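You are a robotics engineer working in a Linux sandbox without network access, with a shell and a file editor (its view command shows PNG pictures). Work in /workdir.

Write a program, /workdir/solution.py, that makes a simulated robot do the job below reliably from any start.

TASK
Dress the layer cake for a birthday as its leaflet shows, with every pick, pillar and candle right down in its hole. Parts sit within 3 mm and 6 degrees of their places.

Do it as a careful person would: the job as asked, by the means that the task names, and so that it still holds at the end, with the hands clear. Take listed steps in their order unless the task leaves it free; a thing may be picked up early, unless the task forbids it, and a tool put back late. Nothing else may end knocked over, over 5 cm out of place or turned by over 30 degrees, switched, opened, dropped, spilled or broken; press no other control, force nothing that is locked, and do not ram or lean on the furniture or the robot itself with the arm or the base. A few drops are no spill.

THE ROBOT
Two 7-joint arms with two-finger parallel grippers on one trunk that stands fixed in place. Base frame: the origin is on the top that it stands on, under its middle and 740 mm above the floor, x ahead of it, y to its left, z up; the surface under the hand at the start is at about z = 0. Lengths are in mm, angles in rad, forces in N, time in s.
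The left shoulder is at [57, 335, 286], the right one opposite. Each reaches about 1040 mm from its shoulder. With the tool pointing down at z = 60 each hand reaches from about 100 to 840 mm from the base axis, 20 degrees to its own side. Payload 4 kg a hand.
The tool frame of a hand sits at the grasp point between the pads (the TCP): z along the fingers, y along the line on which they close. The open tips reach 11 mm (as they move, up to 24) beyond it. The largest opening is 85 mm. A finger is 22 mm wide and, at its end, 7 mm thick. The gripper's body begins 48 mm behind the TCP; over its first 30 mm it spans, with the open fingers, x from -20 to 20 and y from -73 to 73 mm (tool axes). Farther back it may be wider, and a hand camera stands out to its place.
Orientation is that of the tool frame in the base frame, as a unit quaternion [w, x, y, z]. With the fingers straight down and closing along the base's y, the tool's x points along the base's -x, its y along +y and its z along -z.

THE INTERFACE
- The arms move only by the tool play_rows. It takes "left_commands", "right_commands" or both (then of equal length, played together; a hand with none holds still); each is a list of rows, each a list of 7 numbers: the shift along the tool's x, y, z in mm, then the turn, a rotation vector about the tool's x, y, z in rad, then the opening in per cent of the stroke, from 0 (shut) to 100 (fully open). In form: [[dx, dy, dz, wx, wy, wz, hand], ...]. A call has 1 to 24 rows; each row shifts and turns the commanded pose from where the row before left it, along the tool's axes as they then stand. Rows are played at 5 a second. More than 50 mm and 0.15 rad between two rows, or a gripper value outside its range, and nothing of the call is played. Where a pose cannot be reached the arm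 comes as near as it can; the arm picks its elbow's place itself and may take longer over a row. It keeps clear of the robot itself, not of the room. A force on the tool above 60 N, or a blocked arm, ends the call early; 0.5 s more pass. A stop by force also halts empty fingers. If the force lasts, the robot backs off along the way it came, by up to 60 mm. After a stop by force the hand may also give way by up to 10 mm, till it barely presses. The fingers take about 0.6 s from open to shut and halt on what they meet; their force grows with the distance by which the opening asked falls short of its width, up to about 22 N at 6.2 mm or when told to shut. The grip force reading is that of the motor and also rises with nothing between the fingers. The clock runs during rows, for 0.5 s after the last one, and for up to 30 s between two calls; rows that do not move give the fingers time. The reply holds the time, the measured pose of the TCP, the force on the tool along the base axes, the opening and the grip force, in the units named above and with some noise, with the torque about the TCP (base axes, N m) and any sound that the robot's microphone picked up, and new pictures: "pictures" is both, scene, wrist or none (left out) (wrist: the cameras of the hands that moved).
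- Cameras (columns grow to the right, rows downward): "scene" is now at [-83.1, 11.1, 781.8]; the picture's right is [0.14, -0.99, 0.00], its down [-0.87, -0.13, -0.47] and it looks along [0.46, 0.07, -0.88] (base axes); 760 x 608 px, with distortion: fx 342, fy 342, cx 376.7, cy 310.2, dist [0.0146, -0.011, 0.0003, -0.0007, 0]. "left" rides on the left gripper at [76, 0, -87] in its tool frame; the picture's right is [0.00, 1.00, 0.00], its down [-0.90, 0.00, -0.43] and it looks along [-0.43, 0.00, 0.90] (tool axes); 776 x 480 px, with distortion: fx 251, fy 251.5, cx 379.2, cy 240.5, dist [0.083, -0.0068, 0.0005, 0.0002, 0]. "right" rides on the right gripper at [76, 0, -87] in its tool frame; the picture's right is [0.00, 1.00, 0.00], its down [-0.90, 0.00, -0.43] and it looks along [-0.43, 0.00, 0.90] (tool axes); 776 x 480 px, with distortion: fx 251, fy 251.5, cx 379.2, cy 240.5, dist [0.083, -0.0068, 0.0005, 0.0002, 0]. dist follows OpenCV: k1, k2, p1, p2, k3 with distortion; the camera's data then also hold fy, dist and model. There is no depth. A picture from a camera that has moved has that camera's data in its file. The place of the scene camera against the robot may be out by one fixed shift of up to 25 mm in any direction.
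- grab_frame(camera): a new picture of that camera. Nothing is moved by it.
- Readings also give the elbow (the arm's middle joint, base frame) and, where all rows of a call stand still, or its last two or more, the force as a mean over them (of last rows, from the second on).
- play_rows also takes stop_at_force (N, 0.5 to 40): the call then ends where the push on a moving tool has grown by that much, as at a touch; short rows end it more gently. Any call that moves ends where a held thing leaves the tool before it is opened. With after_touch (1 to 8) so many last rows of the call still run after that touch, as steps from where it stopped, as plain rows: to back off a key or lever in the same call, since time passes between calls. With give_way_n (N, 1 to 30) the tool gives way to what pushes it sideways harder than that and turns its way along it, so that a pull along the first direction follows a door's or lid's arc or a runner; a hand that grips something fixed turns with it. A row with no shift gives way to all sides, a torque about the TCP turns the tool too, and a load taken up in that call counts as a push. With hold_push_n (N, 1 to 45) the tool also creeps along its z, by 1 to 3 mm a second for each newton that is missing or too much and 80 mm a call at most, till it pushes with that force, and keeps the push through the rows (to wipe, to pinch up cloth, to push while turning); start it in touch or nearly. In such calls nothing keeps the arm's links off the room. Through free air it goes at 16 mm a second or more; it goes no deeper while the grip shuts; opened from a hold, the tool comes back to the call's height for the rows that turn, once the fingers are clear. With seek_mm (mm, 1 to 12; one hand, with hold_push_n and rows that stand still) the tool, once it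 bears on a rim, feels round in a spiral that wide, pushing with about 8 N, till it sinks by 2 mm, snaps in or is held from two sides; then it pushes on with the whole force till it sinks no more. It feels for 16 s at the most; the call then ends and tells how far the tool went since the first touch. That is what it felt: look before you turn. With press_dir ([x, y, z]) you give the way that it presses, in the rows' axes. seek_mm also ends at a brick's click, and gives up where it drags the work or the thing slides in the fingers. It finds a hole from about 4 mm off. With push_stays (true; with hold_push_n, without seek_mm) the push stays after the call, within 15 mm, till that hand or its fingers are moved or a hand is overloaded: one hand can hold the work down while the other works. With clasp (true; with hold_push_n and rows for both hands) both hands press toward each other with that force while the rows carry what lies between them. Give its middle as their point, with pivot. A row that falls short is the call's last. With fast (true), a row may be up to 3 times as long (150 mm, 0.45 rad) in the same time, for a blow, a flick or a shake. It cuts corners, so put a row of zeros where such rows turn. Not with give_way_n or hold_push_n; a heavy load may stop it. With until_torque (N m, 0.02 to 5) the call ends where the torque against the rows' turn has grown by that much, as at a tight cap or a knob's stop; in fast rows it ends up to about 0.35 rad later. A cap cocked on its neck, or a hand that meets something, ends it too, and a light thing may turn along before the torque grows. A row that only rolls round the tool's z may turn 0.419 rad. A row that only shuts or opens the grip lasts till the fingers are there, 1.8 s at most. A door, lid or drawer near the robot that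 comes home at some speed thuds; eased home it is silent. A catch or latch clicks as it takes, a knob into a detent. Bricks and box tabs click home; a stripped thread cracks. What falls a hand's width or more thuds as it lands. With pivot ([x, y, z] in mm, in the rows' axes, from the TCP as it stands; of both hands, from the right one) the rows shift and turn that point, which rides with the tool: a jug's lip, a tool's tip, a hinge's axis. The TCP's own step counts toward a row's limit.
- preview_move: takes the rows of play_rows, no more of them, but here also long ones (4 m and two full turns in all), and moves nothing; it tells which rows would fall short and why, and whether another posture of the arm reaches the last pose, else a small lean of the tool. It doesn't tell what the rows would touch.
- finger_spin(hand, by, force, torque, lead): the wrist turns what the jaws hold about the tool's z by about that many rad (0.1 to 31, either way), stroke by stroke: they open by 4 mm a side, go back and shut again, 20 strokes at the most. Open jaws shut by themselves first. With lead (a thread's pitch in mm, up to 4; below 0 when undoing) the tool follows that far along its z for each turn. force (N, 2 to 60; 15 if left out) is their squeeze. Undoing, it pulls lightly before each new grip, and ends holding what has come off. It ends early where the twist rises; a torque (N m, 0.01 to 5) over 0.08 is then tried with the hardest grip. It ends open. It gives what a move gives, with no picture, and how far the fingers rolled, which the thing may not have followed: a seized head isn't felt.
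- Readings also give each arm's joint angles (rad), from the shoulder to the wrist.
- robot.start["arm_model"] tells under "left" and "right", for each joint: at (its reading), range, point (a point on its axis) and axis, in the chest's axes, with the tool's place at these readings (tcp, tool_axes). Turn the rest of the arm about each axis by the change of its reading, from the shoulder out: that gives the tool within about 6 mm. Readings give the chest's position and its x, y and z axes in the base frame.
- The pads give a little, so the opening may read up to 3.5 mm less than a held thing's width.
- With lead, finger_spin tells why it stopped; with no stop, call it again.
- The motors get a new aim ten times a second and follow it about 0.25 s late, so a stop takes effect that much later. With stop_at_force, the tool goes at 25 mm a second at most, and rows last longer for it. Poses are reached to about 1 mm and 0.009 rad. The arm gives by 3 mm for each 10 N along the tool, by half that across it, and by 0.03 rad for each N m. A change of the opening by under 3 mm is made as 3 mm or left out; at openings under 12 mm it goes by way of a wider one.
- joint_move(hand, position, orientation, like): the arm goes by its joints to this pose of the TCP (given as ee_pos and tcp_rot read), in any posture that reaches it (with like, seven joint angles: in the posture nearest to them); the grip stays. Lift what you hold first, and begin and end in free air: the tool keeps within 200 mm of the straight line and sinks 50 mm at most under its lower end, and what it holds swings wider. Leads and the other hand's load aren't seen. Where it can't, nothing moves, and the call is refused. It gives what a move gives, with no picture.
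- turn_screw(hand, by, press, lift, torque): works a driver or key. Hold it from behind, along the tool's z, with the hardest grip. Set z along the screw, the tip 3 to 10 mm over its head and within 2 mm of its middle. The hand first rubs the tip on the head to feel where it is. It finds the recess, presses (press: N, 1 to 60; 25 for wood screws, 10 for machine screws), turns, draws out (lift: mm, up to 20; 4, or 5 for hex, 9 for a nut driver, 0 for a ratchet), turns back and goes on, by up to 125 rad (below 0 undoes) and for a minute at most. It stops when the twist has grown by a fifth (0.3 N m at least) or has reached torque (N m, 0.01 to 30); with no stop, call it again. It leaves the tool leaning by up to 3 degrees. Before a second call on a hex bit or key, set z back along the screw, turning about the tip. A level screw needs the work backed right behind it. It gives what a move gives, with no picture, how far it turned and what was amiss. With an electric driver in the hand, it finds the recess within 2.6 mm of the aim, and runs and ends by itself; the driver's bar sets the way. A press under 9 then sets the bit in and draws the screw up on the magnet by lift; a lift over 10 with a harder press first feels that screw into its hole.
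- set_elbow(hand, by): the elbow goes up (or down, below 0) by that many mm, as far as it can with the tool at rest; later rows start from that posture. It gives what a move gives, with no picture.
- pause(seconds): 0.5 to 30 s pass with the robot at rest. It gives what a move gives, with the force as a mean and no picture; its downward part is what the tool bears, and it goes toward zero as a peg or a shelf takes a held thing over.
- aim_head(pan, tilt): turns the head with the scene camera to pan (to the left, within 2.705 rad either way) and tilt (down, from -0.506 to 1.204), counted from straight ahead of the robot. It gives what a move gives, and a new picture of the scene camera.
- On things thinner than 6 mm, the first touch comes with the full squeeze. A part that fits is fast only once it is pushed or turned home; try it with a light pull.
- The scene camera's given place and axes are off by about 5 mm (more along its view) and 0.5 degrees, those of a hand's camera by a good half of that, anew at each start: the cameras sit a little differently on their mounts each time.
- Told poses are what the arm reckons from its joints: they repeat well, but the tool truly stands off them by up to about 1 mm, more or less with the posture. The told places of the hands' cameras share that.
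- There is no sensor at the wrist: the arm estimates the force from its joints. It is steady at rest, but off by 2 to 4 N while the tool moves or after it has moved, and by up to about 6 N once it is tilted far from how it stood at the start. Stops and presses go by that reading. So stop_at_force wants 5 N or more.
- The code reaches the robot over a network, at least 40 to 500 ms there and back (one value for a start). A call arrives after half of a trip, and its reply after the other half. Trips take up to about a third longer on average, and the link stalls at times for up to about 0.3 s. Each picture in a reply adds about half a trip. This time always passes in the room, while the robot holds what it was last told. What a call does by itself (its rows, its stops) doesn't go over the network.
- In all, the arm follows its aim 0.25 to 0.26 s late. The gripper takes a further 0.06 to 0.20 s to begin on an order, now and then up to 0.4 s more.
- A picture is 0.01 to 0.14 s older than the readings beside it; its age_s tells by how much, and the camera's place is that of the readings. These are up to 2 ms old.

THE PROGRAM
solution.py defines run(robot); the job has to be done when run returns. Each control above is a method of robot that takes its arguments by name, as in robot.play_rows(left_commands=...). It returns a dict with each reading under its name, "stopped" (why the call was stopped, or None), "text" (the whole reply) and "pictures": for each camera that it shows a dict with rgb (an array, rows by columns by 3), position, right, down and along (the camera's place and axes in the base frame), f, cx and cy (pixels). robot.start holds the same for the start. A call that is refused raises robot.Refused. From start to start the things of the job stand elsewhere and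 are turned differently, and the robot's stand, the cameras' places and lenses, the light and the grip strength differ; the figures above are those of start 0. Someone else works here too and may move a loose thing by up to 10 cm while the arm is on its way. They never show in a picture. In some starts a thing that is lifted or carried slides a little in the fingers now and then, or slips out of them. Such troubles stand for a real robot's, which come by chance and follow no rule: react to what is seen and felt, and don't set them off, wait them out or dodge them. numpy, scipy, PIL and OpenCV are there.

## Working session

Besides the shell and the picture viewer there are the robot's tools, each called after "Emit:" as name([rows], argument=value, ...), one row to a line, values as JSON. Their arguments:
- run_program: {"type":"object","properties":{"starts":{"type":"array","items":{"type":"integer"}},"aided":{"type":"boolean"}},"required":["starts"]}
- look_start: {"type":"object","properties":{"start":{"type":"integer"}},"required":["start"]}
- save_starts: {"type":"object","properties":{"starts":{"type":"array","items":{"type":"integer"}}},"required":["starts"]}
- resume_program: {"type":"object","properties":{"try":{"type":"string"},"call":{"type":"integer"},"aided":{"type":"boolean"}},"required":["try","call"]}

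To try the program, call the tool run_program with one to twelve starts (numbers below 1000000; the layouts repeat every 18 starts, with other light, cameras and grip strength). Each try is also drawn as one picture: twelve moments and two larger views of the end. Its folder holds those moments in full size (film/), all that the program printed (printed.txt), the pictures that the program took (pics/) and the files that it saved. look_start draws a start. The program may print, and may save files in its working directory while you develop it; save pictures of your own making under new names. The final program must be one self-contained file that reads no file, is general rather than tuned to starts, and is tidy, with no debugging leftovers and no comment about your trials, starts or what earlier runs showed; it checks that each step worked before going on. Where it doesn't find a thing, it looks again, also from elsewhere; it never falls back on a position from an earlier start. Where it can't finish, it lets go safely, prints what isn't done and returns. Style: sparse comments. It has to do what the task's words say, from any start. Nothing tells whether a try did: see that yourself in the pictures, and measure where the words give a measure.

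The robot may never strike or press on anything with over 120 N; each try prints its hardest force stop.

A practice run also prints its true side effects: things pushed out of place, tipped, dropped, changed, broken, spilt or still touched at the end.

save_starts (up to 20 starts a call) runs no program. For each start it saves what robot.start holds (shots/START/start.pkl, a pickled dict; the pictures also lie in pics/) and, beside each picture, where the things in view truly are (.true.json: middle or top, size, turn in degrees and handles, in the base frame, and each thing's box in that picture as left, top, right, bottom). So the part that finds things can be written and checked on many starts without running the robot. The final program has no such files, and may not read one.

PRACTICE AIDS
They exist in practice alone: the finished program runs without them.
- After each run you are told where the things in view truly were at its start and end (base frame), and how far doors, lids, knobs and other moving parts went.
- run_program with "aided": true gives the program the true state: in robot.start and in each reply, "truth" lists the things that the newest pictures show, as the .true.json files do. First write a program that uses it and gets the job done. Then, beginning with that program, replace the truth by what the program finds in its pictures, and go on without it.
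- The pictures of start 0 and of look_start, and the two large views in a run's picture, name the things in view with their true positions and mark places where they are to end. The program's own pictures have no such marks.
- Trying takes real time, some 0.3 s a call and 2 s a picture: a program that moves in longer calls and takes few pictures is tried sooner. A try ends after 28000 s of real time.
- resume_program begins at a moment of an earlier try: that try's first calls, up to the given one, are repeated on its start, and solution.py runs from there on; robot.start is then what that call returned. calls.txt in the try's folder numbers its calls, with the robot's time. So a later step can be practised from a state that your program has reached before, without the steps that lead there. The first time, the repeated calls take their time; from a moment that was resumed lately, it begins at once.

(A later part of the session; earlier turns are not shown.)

```bash
cd /workdir && cat src/g_survey.py
```

```text
# ---------------------------------------------------------------- knowing the table

COUNTS = {PLATE: 1, BIG_RACK: 1, SMALL_RACK: 1, HEXAGON: 3, HIVE: 1, BEE: 6, PILLAR: 3, HOLDER: 3, CANDLE: 3}
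RACK_SEATS = {PILLAR: (BIG_RACK, grid((-52, 52), (-55, 0, 55), 7)),
              CANDLE: (SMALL_RACK, grid((-24, 24), (-50, 0, 50), 6))}
SURFACES = {CAKE: CAKE_TOP, PLATE: PLATE_TOP, BIG_RACK: BIG_RACK_TOP, SMALL_RACK: SMALL_RACK_TOP}
SURE = 0.65
# A sign of a thing: its colour at some place and, once that is judged, the merit of its best pose.
Lead = collections.namedtuple("Lead", "kind place strength merit pose level")


def stands_in(part, rack):
    return rack.kind is RACK_SEATS.get(part.kind, [None])[0] and distance(part.pose[:3, 3], [rack]) < -3


class Survey:
    def __init__(self, robot):
        self.robot = robot
        self.things = [Thing(TRUNK, np.eye(4)), Thing(HEAD, np.eye(4))]
        self.arms = [Arm(robot, name, self.things) for name in ("left", "right")]
        self.arms[0].other, self.arms[1].other = self.arms[::-1]
        self.cameras = {name: Camera(name) for name in ("scene", "left", "right")}
        self.views = [View(camera, robot.start["pictures"][name], self.arms) for name, camera in self.cameras.items()]
        self.cake = self.leaflet = self.table = self.last_seen = None
        self.refuted, self.astray = [], set()

    def all(self, kind):
        return [thing for thing in self.things if thing.kind is kind]

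    def around(self, *but):
        """The things that may hide others."""
        return [thing for thing in self.things if thing.kind is not HEAD and thing not in but]

    def add(self, kind, pose):
        self.things.append(Thing(kind, pose))
        return self.things[-1]

    def snap(self, *arms):
        reply = arms[0].call("play_rows", pictures="wrist", **{arm.name + "_commands": [arm.stay()] for arm in arms})
        views = [View(self.cameras[arm.name], reply["pictures"][arm.name], self.arms) for arm in arms]
        record(self, views, reply)  #dev
        return views

    def overview(self):
        reply = self.robot.grab_frame(camera="scene")
        view = View(self.cameras["scene"], reply["pictures"]["scene"], self.arms)
        record(self, [view], reply)  #dev
        return view

    def clear_sight(self):
        """Gets the hands out of the scene camera's sight of the cake."""
        ends = [(-80, 0, 780), self.cake.centre + 250 * Z]
        for arm in self.arms:
            arm.make_way(np.vstack([balls_along(self.cake.centre, end, 110, 12) for end in ends]))

    def aim_camera(self, points, far, slant, arms=None, apart=(), but=(), roll=None):
        """Brings a free hand's camera to aim at the first point and show as many as may be of the others.

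        It looks from about slant degrees off the vertical, and from elsewhere than the views in apart."""
        busy = [arm.bulk(arm.q) for arm in self.arms if arm.held]
        target = points[0]
        lean, bearing, reach = combos(rad(np.arange(4, 75, 13)), rad(np.arange(0, 360, 30)), far * np.array([1, 1.2, 1.45]))
        back = heading(bearing) * np.sin(lean)[:, None] + Z * np.cos(lean)[:, None]
        eyes = target + back * reach[:, None]
        rays = unit(eyes[:, None] - points)[:, :, None] * np.geomspace(4, 200, 18)[:, None]
        probes = points[:, None] + rays
        seen = (distance(probes, self.around(*but), far=3.0) > 1).all(-1)
        for balls in busy:
            seen &= ball_gap(np.insert(probes, 3, 0, -1), balls) > 0
        cost = 1.5 * np.abs(lean - rad(slant)) + 3 * (reach / far - 1) + 3 * ~seen[:, 0]
        if busy:
            # White spikes show best against the cake.
            cost += 3 * (distance(points[:, None] - rays, [t for t in self.things if t.placed]).min(-1) > 0).mean(-1)
        for view in apart:
            cost += 4 * np.maximum((1.0 if busy else 0.6) - norm(back - unit(view.eye - target)), 0)
        rolls = rad(np.arange(0, 360, 30))
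        cameras = frame(eyes[:, None], -back[:, None], heading(rolls)) @ turn("x", -0.36)
        x, y, z = np.moveaxis(apply(inv(cameras), points), -1, 0)
        cost = cost[:, None] + 5 - 5 * ((np.abs(x) < 1.1 * z) & (np.abs(y + 0.35 * z) < 0.45 * z) & seen[:, None]).mean(-1)
        if roll is not None:
            cost = cost + 2 * np.abs(wrap(rolls - roll))
        order = np.argsort(cost.ravel())[:1500]
        poses, cost = (cameras @ inv(CAMERA_IN_HAND)).reshape(-1, 4, 4)[order], cost.ravel()[order]
        options = []
        for arm in arms or [arm for arm in self.arms if not arm.held]:
            hand = arm.hand(poses)[:, ::3]
            free = (height(hand) > TRAVEL_HEIGHT - 10) & (room(hand, arm.obstacles()) > 20)
            for balls in busy:
                free[free] = ball_gap(hand[free], np.vstack([balls[::2] + [0, 0, up, 0] for up in (-50, 0, 50, 100)])) > 30
            totals = cost[free] + 0.6 * arm.awkwardness(poses[free])
            options += [(total, arm, pose) for total, pose in zip(totals, poses[free]) if total < 25]
        failed = []
        for _, arm, pose in sorted(options, key=lambda option: option[0]):
            if len(failed) < 50 and sum(other is arm and norm(place - pose[:3, 3]) < 70 for other, place in failed) < 3:
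                if arm.try_travel(pose[None], bool(busy)):
                    return arm
                failed.append((arm, pose[:3, 3]))
        raise NoWay("there is no place to look from")

    def look(self, points, far=200, slant=20, **options):
        return self.snap(self.aim_camera(points, far, slant, **options))[0]

    def find_cake(self, view):
        """The cake's pose as one view from above tells it, the height included."""
        things = [thing for thing in self.around() if thing.kind in (TRUNK, LEAFLET)]
        poses = upright(*combos(np.arange(100, 650, 10.0), np.arange(-450, 450, 10.0), 0, 0))
        pose = poses[Evidence([view], things).vote(CAKE.dots[:2], poses).argmax()]
        doubt = np.array([20, 20, 20, 0.002, 0.002, 0.3])
        pose = fit(CAKE_SHAPE, pose, [view], things, doubt, spans=(12, 8, 6, 4, 3))[0]
        fits = [fit(CAKE, pose @ turn("z", yaw), [view], things, doubt / 4) for yaw in rad(np.arange(0, 120, 5.0))]
        return max(fits, key=lambda found: found[1] + len(rings_in(view, found[0])) / 9 * (found[1] > 0.45))[0]

    def find_leaflet(self, views):
        things = self.around(self.leaflet)
        yaw, ahead, aside = combos(rad(np.arange(-84, 85, 4.0)), np.arange(120, 420, 10.0), np.arange(-300, 301, 12.0))
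        poses = shift(self.cake.pose[:3, 3]) @ turn("z", yaw) @ shift(stack(ahead, aside, 0))
        pose = poses[Evidence(views, things).vote(LEAFLET.dots, poses, 3).argmax()]
        return fit(LEAFLET, pose, views, things, standing(20), exact=0, spans=(16, 12, 8, 6, 4, 3))[0]

    def find_table(self, views):
        """The work place: the table's grey top from its near, right corner to the wall and the next place."""
        fixed = [self.things[0], self.leaflet]
        reach = Floor(0, lambda cells: (distance(cells + 12 * Z, fixed) > -6) & (norm(cells) < 850))
        grey = Evidence(views, self.around()).share("table", 0, reach) > 0.6
        patches, _ = ndimage.label(ndimage.binary_opening(grey, iterations=4))
        wide = (patches > 0) & (np.bincount(patches.ravel())[patches] > 4000)
        axes = turn("z", yaw_of(self.leaflet.pose))
        corner = axes @ shift(np.percentile(apply(inv(axes), reach.points[wide[reach.inside]]), 0.5, axis=0))
        note("  table", corner[:3, 3], (inv(corner) @ self.cake.pose)[:3, 3])  #dev
        self.add(NEXT_PLACE, corner)
        work_place = [Thing(WORK_PLACE, corner)]
        return Floor(0, lambda cells: reach.inside & (distance(cells, work_place) < 0))

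    def calibrate_hand(self, arm):
        views = []
        for far, slant, roll in ((220, 5, 0), (160, 30, 45), (170, 30, 90), (160, 17, 135), (170, 30, 180)):
            top = apply(self.cake.pose, np.vstack([CAKE_TOP * Z, BEE_HOLES]))
            views.append(self.look(top, far, slant, arms=[arm], apart=views, roll=rad(90 + roll * arm.side)))
            if len(views) == 1:
                steps = np.arange(-30, 31, 2.0)
                poses = self.cake.pose @ shift(grid(steps, steps, 0))
                pose = poses[Evidence(views, []).vote(CAKE.dots[:2], poses).argmax()]
                self.cake.pose = fit(CAKE_SHAPE, pose, views, [], standing(8, 0.001), spans=(8, 6, 4, 3))[0]
        cake = max(self.cake.pose @ turn("z", rad([0, 60])), key=lambda pose: sum(len(rings_in(view, pose)) for view in views))
        self.views += views
        cake = calibrate(self.views[1:], cake, loose(3, 0.005), [20, 20, 0.3, 0.002, 0.002, 0.2])
        self.cake.pose = upright(cake[0, 3], cake[1, 3], 0, yaw_of(cake))
        self.cameras[arm.name].doubt = 1.0

    def get_bearings(self):
        """Finds the cake, the leaflet and the table, and calibrates all cameras on the cake's holes."""
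        def shift_camera(by):
            scene.camera.mount = shift(by @ scene.told[:3, :3]) @ scene.camera.mount

        scene = self.overview()
        self.things[2:], self.views = [], [scene]
        first = self.find_cake(scene)
        shift_camera(-first[2, 3] * Z)
        first[2, 3] = 0
        self.cake = self.add(CAKE, first)
        self.cake.placed = True
        self.leaflet = self.add(LEAFLET, self.find_leaflet([scene]) @ shift(-15 * X))
        for arm in self.arms:
            self.calibrate_hand(arm)
        shift_camera(self.cake.pose[:3, 3] - first[:3, 3])
        calibrate([scene], self.cake.pose, loose(25, 0.006), loose(0.01, 1e-4))
        scene.camera.doubt = 4.0
        self.clear_sight()
        self.views.append(self.overview())
        if self.track_cake(self.views[-1]):
            raise Trouble("the cake was moved while it was measured")
        self.leaflet.pose = self.find_leaflet(self.views)
        self.table = self.find_table(self.views)

    def track_cake(self, view):
        """Follows the cake, with all that is on it, if a view shows that it was moved; tells whether so."""
        def judge(pose):
            self.cake.move_to(pose)
            pose, match, count = fit(CAKE, pose, [view], self.around(self.cake), standing(5))
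            return pose, match * count / (count + 30)

        old = self.cake.pose
        best = stayed = judge(old)
        if stayed[1] < 0.42:
            steps = np.arange(-120, 121, 5.0)
            poses = shift(grid(steps, steps, 0)) @ old
            pose = poses[Evidence([view], self.things[:1]).vote(CAKE.dots[:2], poses).argmax()]
            pose = fit(CAKE_SHAPE, pose, [view], self.things[:1], standing(10), spans=(8, 6, 4, 3))[0]
            best = max((judge(pose @ turn("z", yaw)) for yaw in rad(np.arange(-60, 60, 5.0))), key=lambda pair: pair[1])
        pose, match = best if best[1] > stayed[1] + 0.12 else stayed
        change = untwist(inv(old) @ pose)
        moved = match > 0.33 and norm(change[:3]) > 8
        note("  cake %.2f %.2f" % (stayed[1], best[1]), change[:3], np.degrees(change[5]).round(1), "MOVED" * int(moved))  #dev
        self.cake.move_to(pose if moved else old)
        return moved

    def best_views(self, point, views, most=3):
        things = [thing for thing in self.around() if norm(thing.centre - point) > 12]
        near = point + np.vstack([np.eye(3), -np.eye(3)]) * 6
        sharp = np.array([view.shows(near, things).mean() * view.scale(point) for view in views])
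        return [views[i] for i in np.argsort(-sharp)[:most] if sharp[i] > 0]

    def missing(self):
        return [kind for kind, count in COUNTS.items() if len(self.all(kind)) < count]

    def seated(self, kind):
        """The parts that may stand in their rack."""
        rack_kind, seats = RACK_SEATS[kind]
        for seat in [seat for stand in self.all(rack_kind) for seat in apply(stand.pose, seats)]:
            things = [thing for thing in self.around() if norm(thing.pose[:3, 3] - seat) > 10]
            views = self.best_views(seat + kind.centre, self.views)
            if views and len(things) == len(self.around()):
                pose, match, count = fit(kind, shift(seat), views, things, standing(3, 0.01))
                vote = np.mean([agreement(kind, pose, view, things)[0] for view in views])
                yield Lead(kind, seat + kind.centre + 20 * Z, vote, merit_of(match, vote, count), pose, None)

    def resting(self, kind, support, fresh):
        """The things that may rest on a support, or else on the table; those in the fresh views are judged."""
        floor, things = self.table, self.rivals(kind)
        if support:
            floor = Floor(support.pose[2, 3] + SURFACES[support.kind], lambda cells: distance(cells - Z, [support]) < 6 * (kind is BEE))
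        evidence = Evidence(self.views, things, floor.level)
        colour, radius, spot, _, rests = SPOTTING[kind]
        level = floor.level + (spot if rests[0][0] == 0 else min(radius, 9))
        found = []
        for place, strength in evidence.spots(colour, radius, level, floor)[:2 * COUNTS[kind] + 5]:
            sharp = evidence.sharpness(place + ring(0, radius / 2, 6)).mean(1)
            merit, pose = 0, None
            if sharp[-fresh:].max() > min(0.75, 9 / radius) and distance(place, found) > 1:
                merit, pose = identify(kind, place, floor.level, evidence, things)
                if merit > 0 and norm(floor.points[:, :2] - Thing(kind, pose).centre[:2]).min() > 4:
                    merit = 0
                found += [Thing(kind, pose)] * int(merit > 0.55)
            yield Lead(kind, place, strength * (0.3 if sharp.max() > 1 else 1), merit, pose, floor.level)

    def rivals(self, kind):
        """The things whose room a new one can't have; a holder gives way, as it may be a pillar's end."""
        return [thing for thing in self.around() if kind is not PILLAR or thing.kind is not HOLDER]

    def clashes(self, thing):
        others = [other for other in self.rivals(thing.kind) if other is not thing]
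        inside = distance(apply(thing.pose, thing.kind.balls[:, :3]), [t for t in others if t.kind not in SURFACES]) < -1
        return distance(np.array([thing.centre, thing.spot]), others).max() < 2 or inside.mean() > 0.25

    def find(self, anywhere, fresh):
        """Adds the unknown things that the last, fresh views show; returns the leads that want a closer look."""
        open_leads = []
        for tier in ((PLATE, BIG_RACK), (SMALL_RACK, HEXAGON, HIVE), (BEE,), (PILLAR,), (HOLDER, CANDLE)):
            leads = []
            for kind in [kind for kind in tier if kind in self.missing()]:
                supports = [thing for thing in self.things if anywhere and kind in STEMS and thing.kind in SURFACES]
                leads += [lead for support in [None] + supports for lead in self.resting(kind, support, fresh)]
                leads += self.seated(kind) if kind in RACK_SEATS else []
            for lead in sorted(leads, key=lambda lead: -lead.merit):
                thing = Thing(lead.kind, lead.pose)
                doubts = sum(lead.kind is kind and norm(lead.place - place) < 25 for kind, place in self.refuted)
                expected = self.last_seen is not None and norm((lead.place - self.last_seen)[:2]) < 60
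                if lead.merit > 0.2: note("  cand", lead.kind.name, round(lead.merit, 2), thing.centre.round(), lead.pose[2, 2].round(2))  #dev
                if lead.merit > 0.36 + 0.15 * doubts - 0.06 * expected and lead.kind in self.missing() and not self.clashes(thing):
                    thing.level, thing.merit = lead.level, lead.merit
                    thing.views = self.best_views(thing.centre, self.views)
                    self.things.append(thing)
            open_leads += leads
            self.things[:] = [t for t in self.things if t.kind is not HOLDER or t.placed or not self.clashes(t)]
        return [lead for lead in open_leads
                if lead.kind in self.missing() and lead.strength > 0 and distance(lead.place, self.around()) > 0]

    def explore(self, leads, tried):
        """Looks at the most promising place: one with a lead, or one that no view shows well."""
        points = self.table.points[::7] + 8 * Z
        points = points[distance(points, self.around()) > 5]
        weight = 1e-4 + np.exp(-(Evidence(self.views, self.around()).sharpness(points).max(0) / 0.45) ** 2)
        points = np.vstack([points] + [lead.place for lead in leads])
        weight = np.append(weight, [600 * (lead.strength + lead.merit) ** 2 + 3000 * ramp(lead.merit, 0.22, 0.3) for lead in leads])
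        if self.last_seen is not None:
            weight *= 0.05 + 2 / (1 + (norm(points[:, :2] - self.last_seen[:2]) / 130) ** 3)
        known = np.array([thing.centre for thing in self.things if thing.kind in COUNTS or thing is self.cake])
        weight /= (1 + (norm(points[:, None] - known).min(1) / 220) ** 4) * (1 + (norm(points) / 620) ** 8)
        for place in tried:
            weight *= 0.15 + 0.85 * ramp(norm(points - place), 20, 80)
        points = points[self.arms[0].random.choice(len(points), 300, p=weight / weight.sum())]
        apart = norm(points[:, None] - points)
        best = ((apart < 130).sum(1) + (apart < 10).sum(1)).argmax()
        tried.append(points[best])
        earlier = [view for view in self.views[-6:] if view.scale(points[best]) > 0.9]
        note("  explore", points[best].round(), [kind.name for kind in self.missing()])  #dev
        return self.look(np.vstack([points[best], points[apart[best] < 200][:40]]), 200, 10, apart=earlier)

    def search(self, kinds, looks, anywhere):
        """Looks round till all things of some kinds are known; tells whether they are."""
        tried, fresh = [], len(self.views)
        while True:
            leads = self.find(anywhere, fresh)
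            if not set(kinds) & set(self.missing()) or len(tried) >= looks:
                return not set(kinds) & set(self.missing())
            with contextlib.suppress(NoWay):
                view = self.explore(leads, tried)
                scene = self.overview()
                if self.track_cake(scene):
                    self.views = []
                self.review(view)
                self.views += [scene, view] if len(tried) % 4 == 0 or not self.views else [view]
            fresh = 1

    def forget(self, thing, place):
        """Gives up a thing that may now be near some place, what stands in it, and the pictures that show where it was."""
        for part in [part for part in self.things if part is thing or stands_in(part, thing)]:
            self.things.remove(part)
            self.astray.add(part.kind)
        self.last_seen, self.views = place, []

    def start_afresh(self):
        """Drops all that is believed about the loose things on the table."""
        self.things[:] = [t for t in self.things if t.kind not in COUNTS or t.placed or t.centre[2] > CAKE_TOP - 10]
        self.refuted, self.astray = [], set(COUNTS)

    def lose(self, thing):
        note("  lost", thing.kind.name, thing.centre)  #dev
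        self.refuted.append((thing.kind, thing.centre))
        self.forget(thing, thing.centre)

    def has_outline(self, thing, view):
        """Whether a view shows a thing's outline, as it does also in the shade."""
        return fit(thing.kind, thing.pose, [view], self.around(thing), standing(2))[1] > 0.55 - 0.15 * (thing.kind not in STEMS)

    def review(self, view, *but):
        """Forgets the loose things that a view shows to be gone."""
        for thing in self.around(*but):
            if thing.kind in COUNTS and thing in self.things and not thing.placed and view.scale(thing.centre) > 0.7:
                vote, shown = agreement(thing.kind, thing.pose, view, self.around(thing))
                least = -0.2 if any(weight < 0 for _, _, weight in thing.kind.dots) else -0.8
                if shown > 0.7 and vote < least and not self.has_outline(thing, view):
                    self.lose(thing)
                elif shown > 0.5 and thing.merit < SURE and not self.reconsider(thing, view):
                    self.forget(thing, thing.centre)

    def reconsider(self, thing, view):
        """Tries all the ways in which a part may lie, with one more view; tells whether it is there."""
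        if thing.level is None or thing.kind not in STEMS:
            return True
        things = self.around(thing)
        unmoved = agreement(thing.kind, thing.pose, view, things)[0] > -0.3 or self.has_outline(thing, view)
        views = [view] + [other for other in thing.views if unmoved and other is not view][:3]
        merit, pose = identify(thing.kind, thing.spot, thing.level, Evidence(views, things, thing.level), things, [thing.pose])
        note("  anew", thing.kind.name, thing.centre.round(), "%.2f -> %.2f" % (thing.merit, merit), change(thing.pose, pose, thing.kind) if merit else "")  #dev
        if merit > 0.28:
            thing.pose, thing.merit, thing.views = pose, merit, self.best_views(thing.spot, views)
        return merit > 0.28

    def refit(self, thing, views, doubt=4.0):
        """Fits a thing to fresh views; tells whether they bear it out."""
        kind, things = thing.kind, self.around(thing)
        doubt = standing(doubt, 0.004 if thing.placed else 0.3)
        fitter = functools.partial(fit_nearby, axis=Z) if thing.placed else fit
        pose, match, count = fitter(kind, thing.pose, views, things, doubt)
        vote, shown = max((agreement(kind, pose, view, things) for view in views), key=lambda pair: pair[1])
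        note("  refit", kind.name, "match %.2f n %d vote %.2f shown %.2f" % (match, count, vote, shown), change(thing.pose, pose, kind))  #dev
        if count < 20 or thing.placed and shown < 0.5 and match < 0.3:
            return vote > -0.3 or match > 0.55
        unmoved = norm(Thing(kind, pose).centre - thing.centre) < 5
        familiar = unmoved and match > 0.5 and any(view.scale(thing.centre) > 0.9 for view in thing.views)
        thing.merit = max((match + vote) / 2, familiar * (thing.merit - 0.03))
        if match < 0.3 or match < 0.45 and thing.merit < 0.2 and not thing.placed:
            return False
        thing.views = views + thing.views[:2] if unmoved and not thing.placed else views
        thing.move_to(fit(kind, pose, thing.views, things, doubt, spans=(2, 1.2, 0.8))[0])
        return True

    def fit_grip(self, arm, views):
        """How a part sits in the hand, also after it has slid there, and how well the views bear that out."""
        kind, things = arm.held.kind, self.around(arm.held)
        grip = squared(kind, arm.grip, arm.width)
        pads = frame((finger_reach(arm.width) - 6) * Z, grip[:3, 2], np.cross(Y, grip[:3, 2]))
        carriers = [view.tools[arm.name] @ pads for view in views]
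        doubt = np.array([2, 0.5, 2, 0.03, 0.08, 0.005 if has_flats(kind, arm.width) else 0.1])
        rolls = (0, -0.12, 0.12, -0.24, 0.24, -0.36, 0.36) if is_askew(kind, arm.width) else (0,)
        across, along, pitch, roll = combos((0, -5, 5), (0, -5, 5, -10), (0, -0.25, 0.25), rolls)
        oddness = (across != 0) * 1 + (along != 0) + (pitch != 0) + (roll != 0)
        slides = shift(stack(across, 0, along)) @ turn("y", pitch) @ turn("x", roll)
        found = (0, grip, 0)
        for i in np.argsort(oddness)[:36]:
            if found[0] > 0.68 - 0.05 * oddness[i]:
                break
            pose, match, count = fit(SQUEEZED_HEXAGON if kind is HEXAGON else kind, slides[i] @ inv(pads) @ grip,
                                     views, things, doubt, carriers, len(views))
            if not i: first = match  #dev
            found = max(found, (match * count / (count + 5) - 0.03 * oddness[i], pads @ pose, count), key=lambda one: one[0])
        note("  grip", kind.name, "match %.2f (%.2f) n %d" % (found[0], first, found[2]), change(grip, found[1], kind), "w %.1f" % arm.width)  #dev
        return found[1], found[0]
```

```bash
cd /workdir && cat src/h_job.py
```

```text
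# ---------------------------------------------------------------- the job

def seats(kind, mouths, yaw=0.0):
    return upright(*(mouths - DEPTH[kind] * Z).T, np.arctan2(mouths[:, 1], mouths[:, 0]) + yaw)


# The leaflet's steps: the kind of part, what bears it, and its poses on that.
STEPS = [(BEE, CAKE, seats(BEE, BEE_HOLES, np.pi / 2)),
         (PILLAR, CAKE, seats(PILLAR, PILLAR_HOLES + 0.6 * Z)),
         (PLATE, CAKE, seats(PLATE, grid(0, 0, CAKE_TOP + 51.6), np.pi / 3)),
         (HEXAGON, PLATE, seats(HEXAGON, CELLS + 4.5 * Z)),
         (HIVE, PLATE, seats(HIVE, grid(0, 0, 73))),
         (HOLDER, HEXAGON, seats(HOLDER, grid(0, 0, HEX_TOP))),
         (CANDLE, HOLDER, seats(CANDLE, grid(0, 0, 33)))]
# The openings by which the fingers close on a soft cake.
GENTLY = (52, 48.5, 45)
# Where to try, around the measured place, for a hole that was missed.
PROBES = np.vstack([np.zeros((2, 3)), ring(0, 1.2, 4)])
HOVER = 25


def misplacement(kind, pose, seat):
    """How far a part is off its seat, where 1 is the most that may pass."""
    middle = shift(kind.centre)
    error = untwist(inv(seat @ middle) @ pose @ middle)
    note("  off", error[:3], np.degrees(error[3:]))  #dev
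    lean = 0.055 if kind in (PLATE, HEXAGON) else 0.17
    return max(norm(error[:2]) / 3, abs(error[2]) / 2.8, norm(error[3:5]) / lean, bool(kind.symmetry) * abs(error[5]) / 0.09)


class Job(Survey):
    def __init__(self, robot):
        super().__init__(robot)
        self.seat_in_doubt = False
        self.spared = self.side_view = None
        self.nooks, self.vain_searches = [], 0

    def confirm(self, thing, view):
        """Measures a loose part and its neighbours anew."""
        there = self.refit(thing, [view])
        if thing.merit < SURE - 0.1 and thing.level is not None and thing.kind in STEMS:
            there = self.reconsider(thing, view)
        if not there:
            self.lose(thing)
            for rack in [rack for rack in self.things if stands_in(thing, rack)]:
                self.forget(rack, rack.centre)
            raise Trouble(f"the {thing.kind.name} is not where it was")
        self.review(view, thing, *[rack for rack in self.things if stands_in(thing, rack)])
        for other in self.around(thing):
            if other.kind in COUNTS and not other.placed and distance(thing.centre, [other]) < 50:
                if not self.refit(other, [view], 2.0) and other.kind not in STEMS and not stands_in(thing, other):
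                    self.forget(other, other.centre)
                    raise Trouble(f"the {other.kind.name} has been moved")
        self.views.append(view)
        self.find(False, 1)

    def inspect(self, thing):
        """Looks at a part till it has been seen well from two sides."""
        for _ in range(2):
            close = [view for view in thing.views if view.scale(thing.centre) > 0.9]
            ways = np.array([unit(view.eye - thing.centre) for view in close]).reshape(-1, 3)
            if close and (thing.kind not in STEMS or thing.merit > SURE - 0.1 and (ways @ ways.T).min() < 0.92):
                return
            near = np.vstack([thing.centre, apply(thing.pose, thing.kind.balls[::5, :3])])
            self.confirm(thing, self.look(near, 170, 25, apart=close, but=[thing]))

    def pick(self, thing, seat):
        """Takes a part up; returns the arm that has it. One that can't be had where it lies is pushed away."""
        with contextlib.suppress(NoWay):
            self.inspect(thing)
        stubborn = thing.level == 0 and thing.failures % 4 == 0
        for arm, goal, width, use in () if stubborn else pick_plans(self.arms, thing, seat, self.spared):
            arm.opening = width + PLAY
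            if arm.try_travel(np.array([arm.above(goal, 75), goal])):
                break
        else:
            self.push_free(thing)
            raise Trouble(f"the {thing.kind.name} can't be gripped where it is")
        planned = inv(goal) @ thing.pose
        note("  plan", arm.name, use, "w", width, "gap %.1f" % lane(goal, width, arm.obstacles(thing)), goal[:3, 2], planned[:3, 3], planned[:3, 2])  #dev
        for level in (75, 35):
            arm.move(shift(level * Z) @ goal, 20, stop_at_force=10)
            self.confirm(thing, self.snap(arm)[0])
            goal = follow(goal, planned, thing)
            if lane(goal, width, arm.obstacles(thing)) < 0.3 or norm(untwist(inv(arm.pose) @ goal)[3:]) > 0.25:
                raise NoWay(f"the {thing.kind.name} lies otherwise than it seemed")
        arm.move(shift(12 * Z) @ goal, 5, stop_at_force=7)
        aim = arm.settle(goal, 12, 0.7)
        arm.follow(line(arm.aim, aim, 2.5), stop_at_force=6)
        arm.settle(goal, 0, 0.35, 2)
        for opening in GENTLY if thing.kind is HEXAGON else [0]:
            arm.set_opening(opening)
        note("  closed", arm.width, untwist(inv(goal) @ arm.pose)[:3], arm.force, truth(thing))  #dev
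        if not max(width - 5, 2) < arm.width < width + 4 and thing.kind is not HEXAGON:
            arm.set_opening(width + PLAY)
            self.lose(thing)
            raise Trouble(f"the fingers missed the {thing.kind.name}")
        arm.hold(thing, use)
        arm.follow(line(aim, shift(45 * Z) @ aim, 8))
        arm.rise()
        self.check_hold(arm)
        return arm

    def push_free(self, wanted):
        """Pushes a part out of a corner of the table with shut fingers; a part that lies against it goes first."""
        heap = [thing for thing in self.around(wanted) if thing.kind in STEMS and thing.level == 0
                and room(place_balls(thing.pose, thing.kind.balls), [wanted]) < 8] + [wanted]
        for thing, arm, way in (plan for part in heap if part.level == 0
                                for plan in push_plans(self.arms, part, self.table, self.nooks)):
            arm.opening = 0
            if arm.try_travel(np.array([arm.above(way[0]), *way])):
                break
        else:
            raise NoWay(f"the {wanted.kind.name} can't be got at")
        note("  push", thing.kind.name, arm.name, way[2][:3, 2], way[3][:3, 3] - way[2][:3, 3])  #dev
        self.nooks.append(thing.centre)
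        arm.move(way[0], 20, stop_at_force=10)
        self.confirm(thing, self.snap(arm)[0])
        if room(arm.hand(way[2]), [thing]) < 1:
            raise NoWay(f"the {thing.kind.name} lies otherwise than it seemed")
        try:
            arm.follow(polyline([arm.pose, way[1], shift(15 * Z) @ way[2]], 8), stop_at_force=8)
            aim = arm.settle(way[2], 15, 0.8)
            arm.follow(line(arm.aim, aim, 2.5), stop_at_force=6)
            for part in [part for part in heap if part in self.things]:
                self.forget(part, wanted.centre + (way[3][:3, 3] - way[2][:3, 3]) * (thing is wanted))
            arm.follow(line(aim, aim @ inv(way[2]) @ way[3], 4), stop_at_force=6)
        finally:
            lifted = shift((way[1][2, 3] - arm.pose[2, 3]) * Z) @ arm.pose
            arm.follow(polyline([arm.pose, lifted, lifted @ shift(-70 * Z)], 15))

    def check_hold(self, arm):
        thing = arm.held
        gone = arm.width < 2
        if thing.kind is HEXAGON:
            views = self.snap(arm)
            gone = (agreement(HEXAGON, thing.pose, views[0], self.around(thing))[0] < 0
                    and self.fit_grip(arm, views)[1] < 0.45)
        if gone:
            note("  GONE", truth(thing))  #dev
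            arm.held = None
            self.forget(thing, thing.centre)
            raise Trouble(f"the {thing.kind.name} has left the fingers")

    def measure_grip(self, arm, views):
        grip, match = self.fit_grip(arm, views)
        if match < 0.3 + 0.1 * (arm.held.kind is HEXAGON):
            raise Trouble(f"the {arm.held.kind.name} can't be made out in the hand")
        arm.grip, arm.held.pose = grip, arm.pose @ grip

    def hand_over(self, giver):
        thing, taker = giver.held, giver.other
        width = TOP_GRIP[thing.kind][1]

        def grips():
            free = receiving_grips(thing.kind, giver.grip, giver.width)
            if not len(free):
                raise NoWay(f"the other hand can't get at the {thing.kind.name}")
            return free

        def ways(give, take):
            return np.array([give, give @ shift(-70 * Z)]), np.array([take @ shift(-60 * Z), take])

        taker.opening = width + 2 * PLAY
        for give, take in meetings(giver, taker, grips(), self.cake):
            out, into = ways(give, take)
            if taker.posture_for(into) is not None and giver.try_travel(out):
                break
        else:
            raise NoWay("the hands find no place to meet")
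        if not taker.try_travel(into, True):
            taker.travel(into)
            giver.travel(out, True)
        for standoff in (30, 0):
            self.check_hold(giver)
            self.measure_grip(giver, self.snap(taker, giver))
            options = thing.pose @ grips()
            take = options[norm(untwist(inv(take) @ options)[:, 3:]).argmin()]
            taker.move(take @ shift(-standoff * Z), 6, stop_at_force=8)
        taker.settle(take, 0, 0.7)
        taker.set_opening(0)
        note("  taken", taker.width, taker.force, giver.force, truth(thing))  #dev
        if taker.width < width - 6:
            taker.set_opening(width + 2 * PLAY)
            raise Trouble(f"the {taker.name} hand missed the {thing.kind.name}")
        giver.held = None
        giver.set_opening(giver.width + 14)
        taker.hold(thing, "place")
        giver.move(giver.pose @ shift(-70 * Z), 15)
        self.check_hold(taker)
        return taker

    def align(self, view, base):
        """Shifts a view so that it shows a thing where that is known to be."""
        seen = fit_nearby(base.kind, base.pose, [view], self.around(base), loose(1.5, 0.001), base.centre - view.eye)[0]
        view.told = shift(base.pose[:3, 3] - seen[:3, 3]) @ view.told
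        note("  side off", base.pose[:3, 3] - seen[:3, 3])  #dev

    def both_views(self, arm, base):
        """Pictures from both hands, made to agree on the thing that is to bear a part."""
        own, self.side_view = self.snap(arm, arm.other)
        if not self.refit(base, [own], 1.0):
            raise Trouble(f"the {base.kind.name} is not where it was")
        self.align(self.side_view, base)
        return [own, self.side_view]

    def sight(self, arm, base, seat):
        """Measures the held part and its seat; returns the hand's pose with the part on that."""
        self.measure_grip(arm, self.both_views(arm, base))
        return nearest(arm.held, base.pose @ seat) @ inv(arm.grip)

    def line_up(self, arm, base, seat, goal):
        thing = arm.held
        for _ in range(3):
            arm.move(shift((DEPTH[thing.kind] + HOVER) * Z) @ goal, 8)
            last, goal = goal, self.sight(arm, base, seat)
            if lane(goal, TOP_GRIP[thing.kind][1], arm.obstacles()) < 0:
                raise Trouble(f"the {thing.kind.name} has slid in the fingers")
            step = untwist(inv(last) @ goal)
            if norm(step[:3]) < 2 and norm(step[3:]) < 0.04:
                break
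        return goal

    def insert(self, arm, base, seat):
        thing = arm.held
        kind, depth = thing.kind, DEPTH[thing.kind]
        goals = placings(arm, arm.grip, thing, base.pose @ seat)
        if not any(arm.try_travel(np.array([arm.above(goal, depth + 60), goal])) for goal in goals):
            raise NoWay(f"the {kind.name} can't be brought to its place")
        self.check_hold(arm)
        own = self.snap(arm)[0]
        if not self.refit(base, [own]):
            raise Trouble(f"the {base.kind.name} is not where it was")
        goal = nearest(thing, base.pose @ seat) @ inv(arm.grip)
        arm.move(shift((depth + HOVER) * Z) @ goal, 5, stop_at_force=8)
        mouth = (base.pose @ seat)[:3, 3] + depth * Z
        apart = [own, self.side_view] if arm.tries > 1 and self.seat_in_doubt else [own]
        self.aim_camera(mouth + np.array([14, 5, 22, 32, 42])[:, None] * Z, 160, 56, apart=apart, but=[thing])
        self.seat_in_doubt = True
        for probe in PROBES:
            goal = self.line_up(arm, base, seat, goal)
            arm.move(shift(probe + (depth + 5) * Z) @ goal, 5)
            aim = arm.settle(shift(probe) @ goal, depth + 5, 0.35)
            note("  tip", truth(thing))  #dev
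            if arm.lower(aim, depth, kind is HEXAGON) < 2.1:
                return self.release(arm)
            arm.follow(line(arm.aim, shift((depth + 12) * Z) @ aim, 6))
            if is_askew(kind, arm.width):
                arm.use = "move"
                break
        raise Trouble(f"the {kind.name} does not go into its place")

    def release(self, arm):
        thing, arm.held = arm.held, None
        thing.views, thing.level = [], None
        arm.set_opening(max(arm.width, TOP_GRIP[thing.kind][1]) + PLAY)
        arm.follow(line(arm.aim, shift(45 * Z) @ arm.aim, 9))

    def check_seat(self, kind, base, seat, views):
        """Notes what the views show on a seat; tells whether that is its part, right down."""
        goal = base.pose @ seat
        supposed = [thing for thing in self.all(kind) if not thing.placed and norm(thing.pose[:3, 3] - goal[:3, 3]) < 30]
        for thing in supposed:
            self.forget(thing, thing.centre)
        merit, pose = 0, goal
        for up in np.arange(0, DEPTH[kind] + 3, 4.5):
            if merit < 0.55:
                found, match, count = fit(kind, shift(up * Z) @ goal, views, self.around(), loose(2, 0.08), exact=2)
                merit, pose = max((merit, pose), (match * count / (count + 8) - 0.05 * (up > 0), found), key=lambda one: one[0])
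        note("  seated %.2f n %d" % (merit, count), truth(Thing(kind, pose)))  #dev
        if merit < 0.33:
            return False
        thing = self.add(kind, pose)
        thing.failures = sum(other.failures for other in supposed)
        if misplacement(kind, pose, goal) < 0.95 + 0.05 * thing.failures:
            thing.pose, thing.placed = upright(*pose[:2, 3], goal[2, 3], yaw_of(pose)), True
            base.riders.append(thing)
            self.seat_in_doubt, self.spared = False, None
        return thing.placed

    def check_seat_again(self, kind, base, seat):
        self.seat_in_doubt = False
        near = apply(base.pose @ seat, np.vstack([kind.centre + DEPTH[kind] / 2 * Z, kind.balls[::5, :3]]))
        loose_parts = [thing for thing in self.all(kind) if not thing.placed]
        views = [self.look(near, 170, 30, but=loose_parts)]
        self.refit(base, views)
        views.append(self.look(near, 170, 50, apart=views, but=loose_parts))
        self.align(views[1], base)
        return self.check_seat(kind, base, seat, views)

    def put_down(self, arm):
        """Lays the held part on a free place of the table."""
        thing = arm.held
        spots = self.table.points[::23]
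        costs = norm(spots - self.cake.pose[:3, 3]) / 150 + crampedness(spots, thing, arm.obstacles())
        lying = shift(-thing.centre) @ thing.pose
        if arm.pose[2, 2] > -0.45:
            lying = turn("y", np.pi) @ arm.grip
        parts = shift(spots[np.argsort(costs)[:30]])[:, None] @ turn("z", rad(np.arange(0, 360, 30))) @ lying
        poses = parts.reshape(-1, 4, 4) @ inv(arm.grip)
        poses = shift((0.5 - height(arm.hand(poses[0]))) * Z) @ poses
        poses = poses[room(arm.hand(poses), arm.obstacles()) > 15]
        for goal in poses[np.argsort(arm.awkwardness(poses))[:30]]:
            if arm.try_travel(np.array([arm.above(goal), goal])):
                arm.move(shift(15 * Z) @ goal, 5, stop_at_force=8)
                arm.play(line(arm.aim, goal, 1.5), stop_at_force=5)
                self.forget(thing, thing.centre)
                self.release(arm)
                return arm.rise()
        raise NoWay(f"there is no free place for the {thing.kind.name}")

    def recover(self):
        """Brings both hands into free air and out of the scene camera's sight of the cake."""
        for arm in self.arms:
            if arm.other.held and norm(arm.other.held.centre - arm.pose[:3, 3]) < 55:
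                arm.move(arm.pose @ shift(-70 * Z), 15)
        for arm in self.arms:
            arm.rise()
            if arm.held:
                self.check_hold(arm)
        if self.cake:
            self.clear_sight()

    def choose(self, kind):
        """The part to take next: one that has got onto the cake, or else the one with the most room."""
        if self.astray & set(self.missing()):
            self.search(self.astray, 3, True)
        self.astray = set()
        if kind in self.missing():
            self.search([kind, RACK_SEATS.get(kind, [kind])[0]], 16, True)
        parts = [thing for thing in self.all(kind) if not thing.placed]
        if not parts:
            self.start_afresh()
            self.vain_searches += 1
            raise (Lost if self.vain_searches > 6 else Trouble)(f"no {kind.name} is to be seen")
        self.vain_searches = 0
        thing = max(parts, key=lambda part: (distance(part.centre, self.around(part)) - 100 * part.failures
                                             + 600 * (part.centre[2] > CAKE_TOP - 10)))
        note("==", kind.name, truth(thing))  #dev
        thing.failures += 1
        return thing

    def mount(self, kind, base, seat):
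        self.views = [self.overview()]
        self.track_cake(self.views[0])
        arm = next((arm for arm in self.arms if arm.held), None)
        if not arm and self.seat_in_doubt and self.check_seat_again(kind, base, seat):
            return
        arm = arm or self.pick(self.choose(kind), base.pose @ seat)
        arm.tries += 1
        if arm.use == "move" or arm.tries > 2:
            self.spared = arm if arm.use == "place" else None
            self.put_down(arm)
            raise Trouble(f"the {kind.name} has to be gripped anew")
        if arm.use == "hand over":
            arm = self.hand_over(arm)
        self.insert(arm, base, seat)
        if not self.check_seat(kind, base, seat, self.both_views(arm, base)):
            raise Trouble(f"the {kind.name} does not sit in its place")

    def insist(self, action, tries):
        """Tries a step till it works, and leaves the hands in free air."""
        for attempt in range(1, tries + 1):
            if attempt % 12 == 0:
                self.start_afresh()
            try:
                for arm in self.arms:
                    arm.rise()
                return action()
            except (Trouble, ValueError, IndexError) as trouble:
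                last = trouble
                note("!! ", trouble if isinstance(trouble, Trouble) else traceback.format_exc())  #dev
            for _ in range(3):
                with contextlib.suppress(Trouble):
                    self.recover()
                    break
            if isinstance(last, Lost):
                break
        raise Trouble(last)

    def finish(self):
        """Leaves both hands empty and clear of the cake."""
        for arm in self.arms:
            if arm.held:
                self.put_down(arm)
        self.recover()


def follow(goal, planned, thing):
    """The grip that keeps its place on a part whose pose has been measured anew."""
    part = thing.pose if thing.kind.symmetry else frame(thing.pose[:3, 3], thing.pose[:3, 2], (goal @ planned)[:3, 0])
    moved = part @ inv(planned)
    return shift(Z * max(goal[2, 3] - moved[2, 3], 0) * (goal[2, 3] < 32)) @ moved


def nearest(thing, seat):
    """The seat, turned by the part's symmetry to where the part stands now."""
    angle = yaw_of(inv(seat) @ thing.pose)
    return seat @ turn("z", angle - (wrap(angle, 2 * np.pi / thing.kind.symmetry) if thing.kind.symmetry else 0))


def run(robot):
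    job = Job(robot)
    watch(job)  #dev
    done = 0
    try:
        job.insist(job.get_bearings, 4)
        job.insist(lambda: job.search(COUNTS, 14, False), 3)
        surveyed(job)  #dev
        for kind, bearer, poses in STEPS:
            for base in job.all(bearer):
                for seat in poses:
                    job.insist(lambda: job.mount(kind, base, seat), 35)
            done += 1
    except Trouble as trouble:
        print(f"Not done: {', '.join(step[0].name for step in STEPS[done:])} ({trouble}).")
    with contextlib.suppress(Trouble):
        job.insist(job.finish, 3)
```

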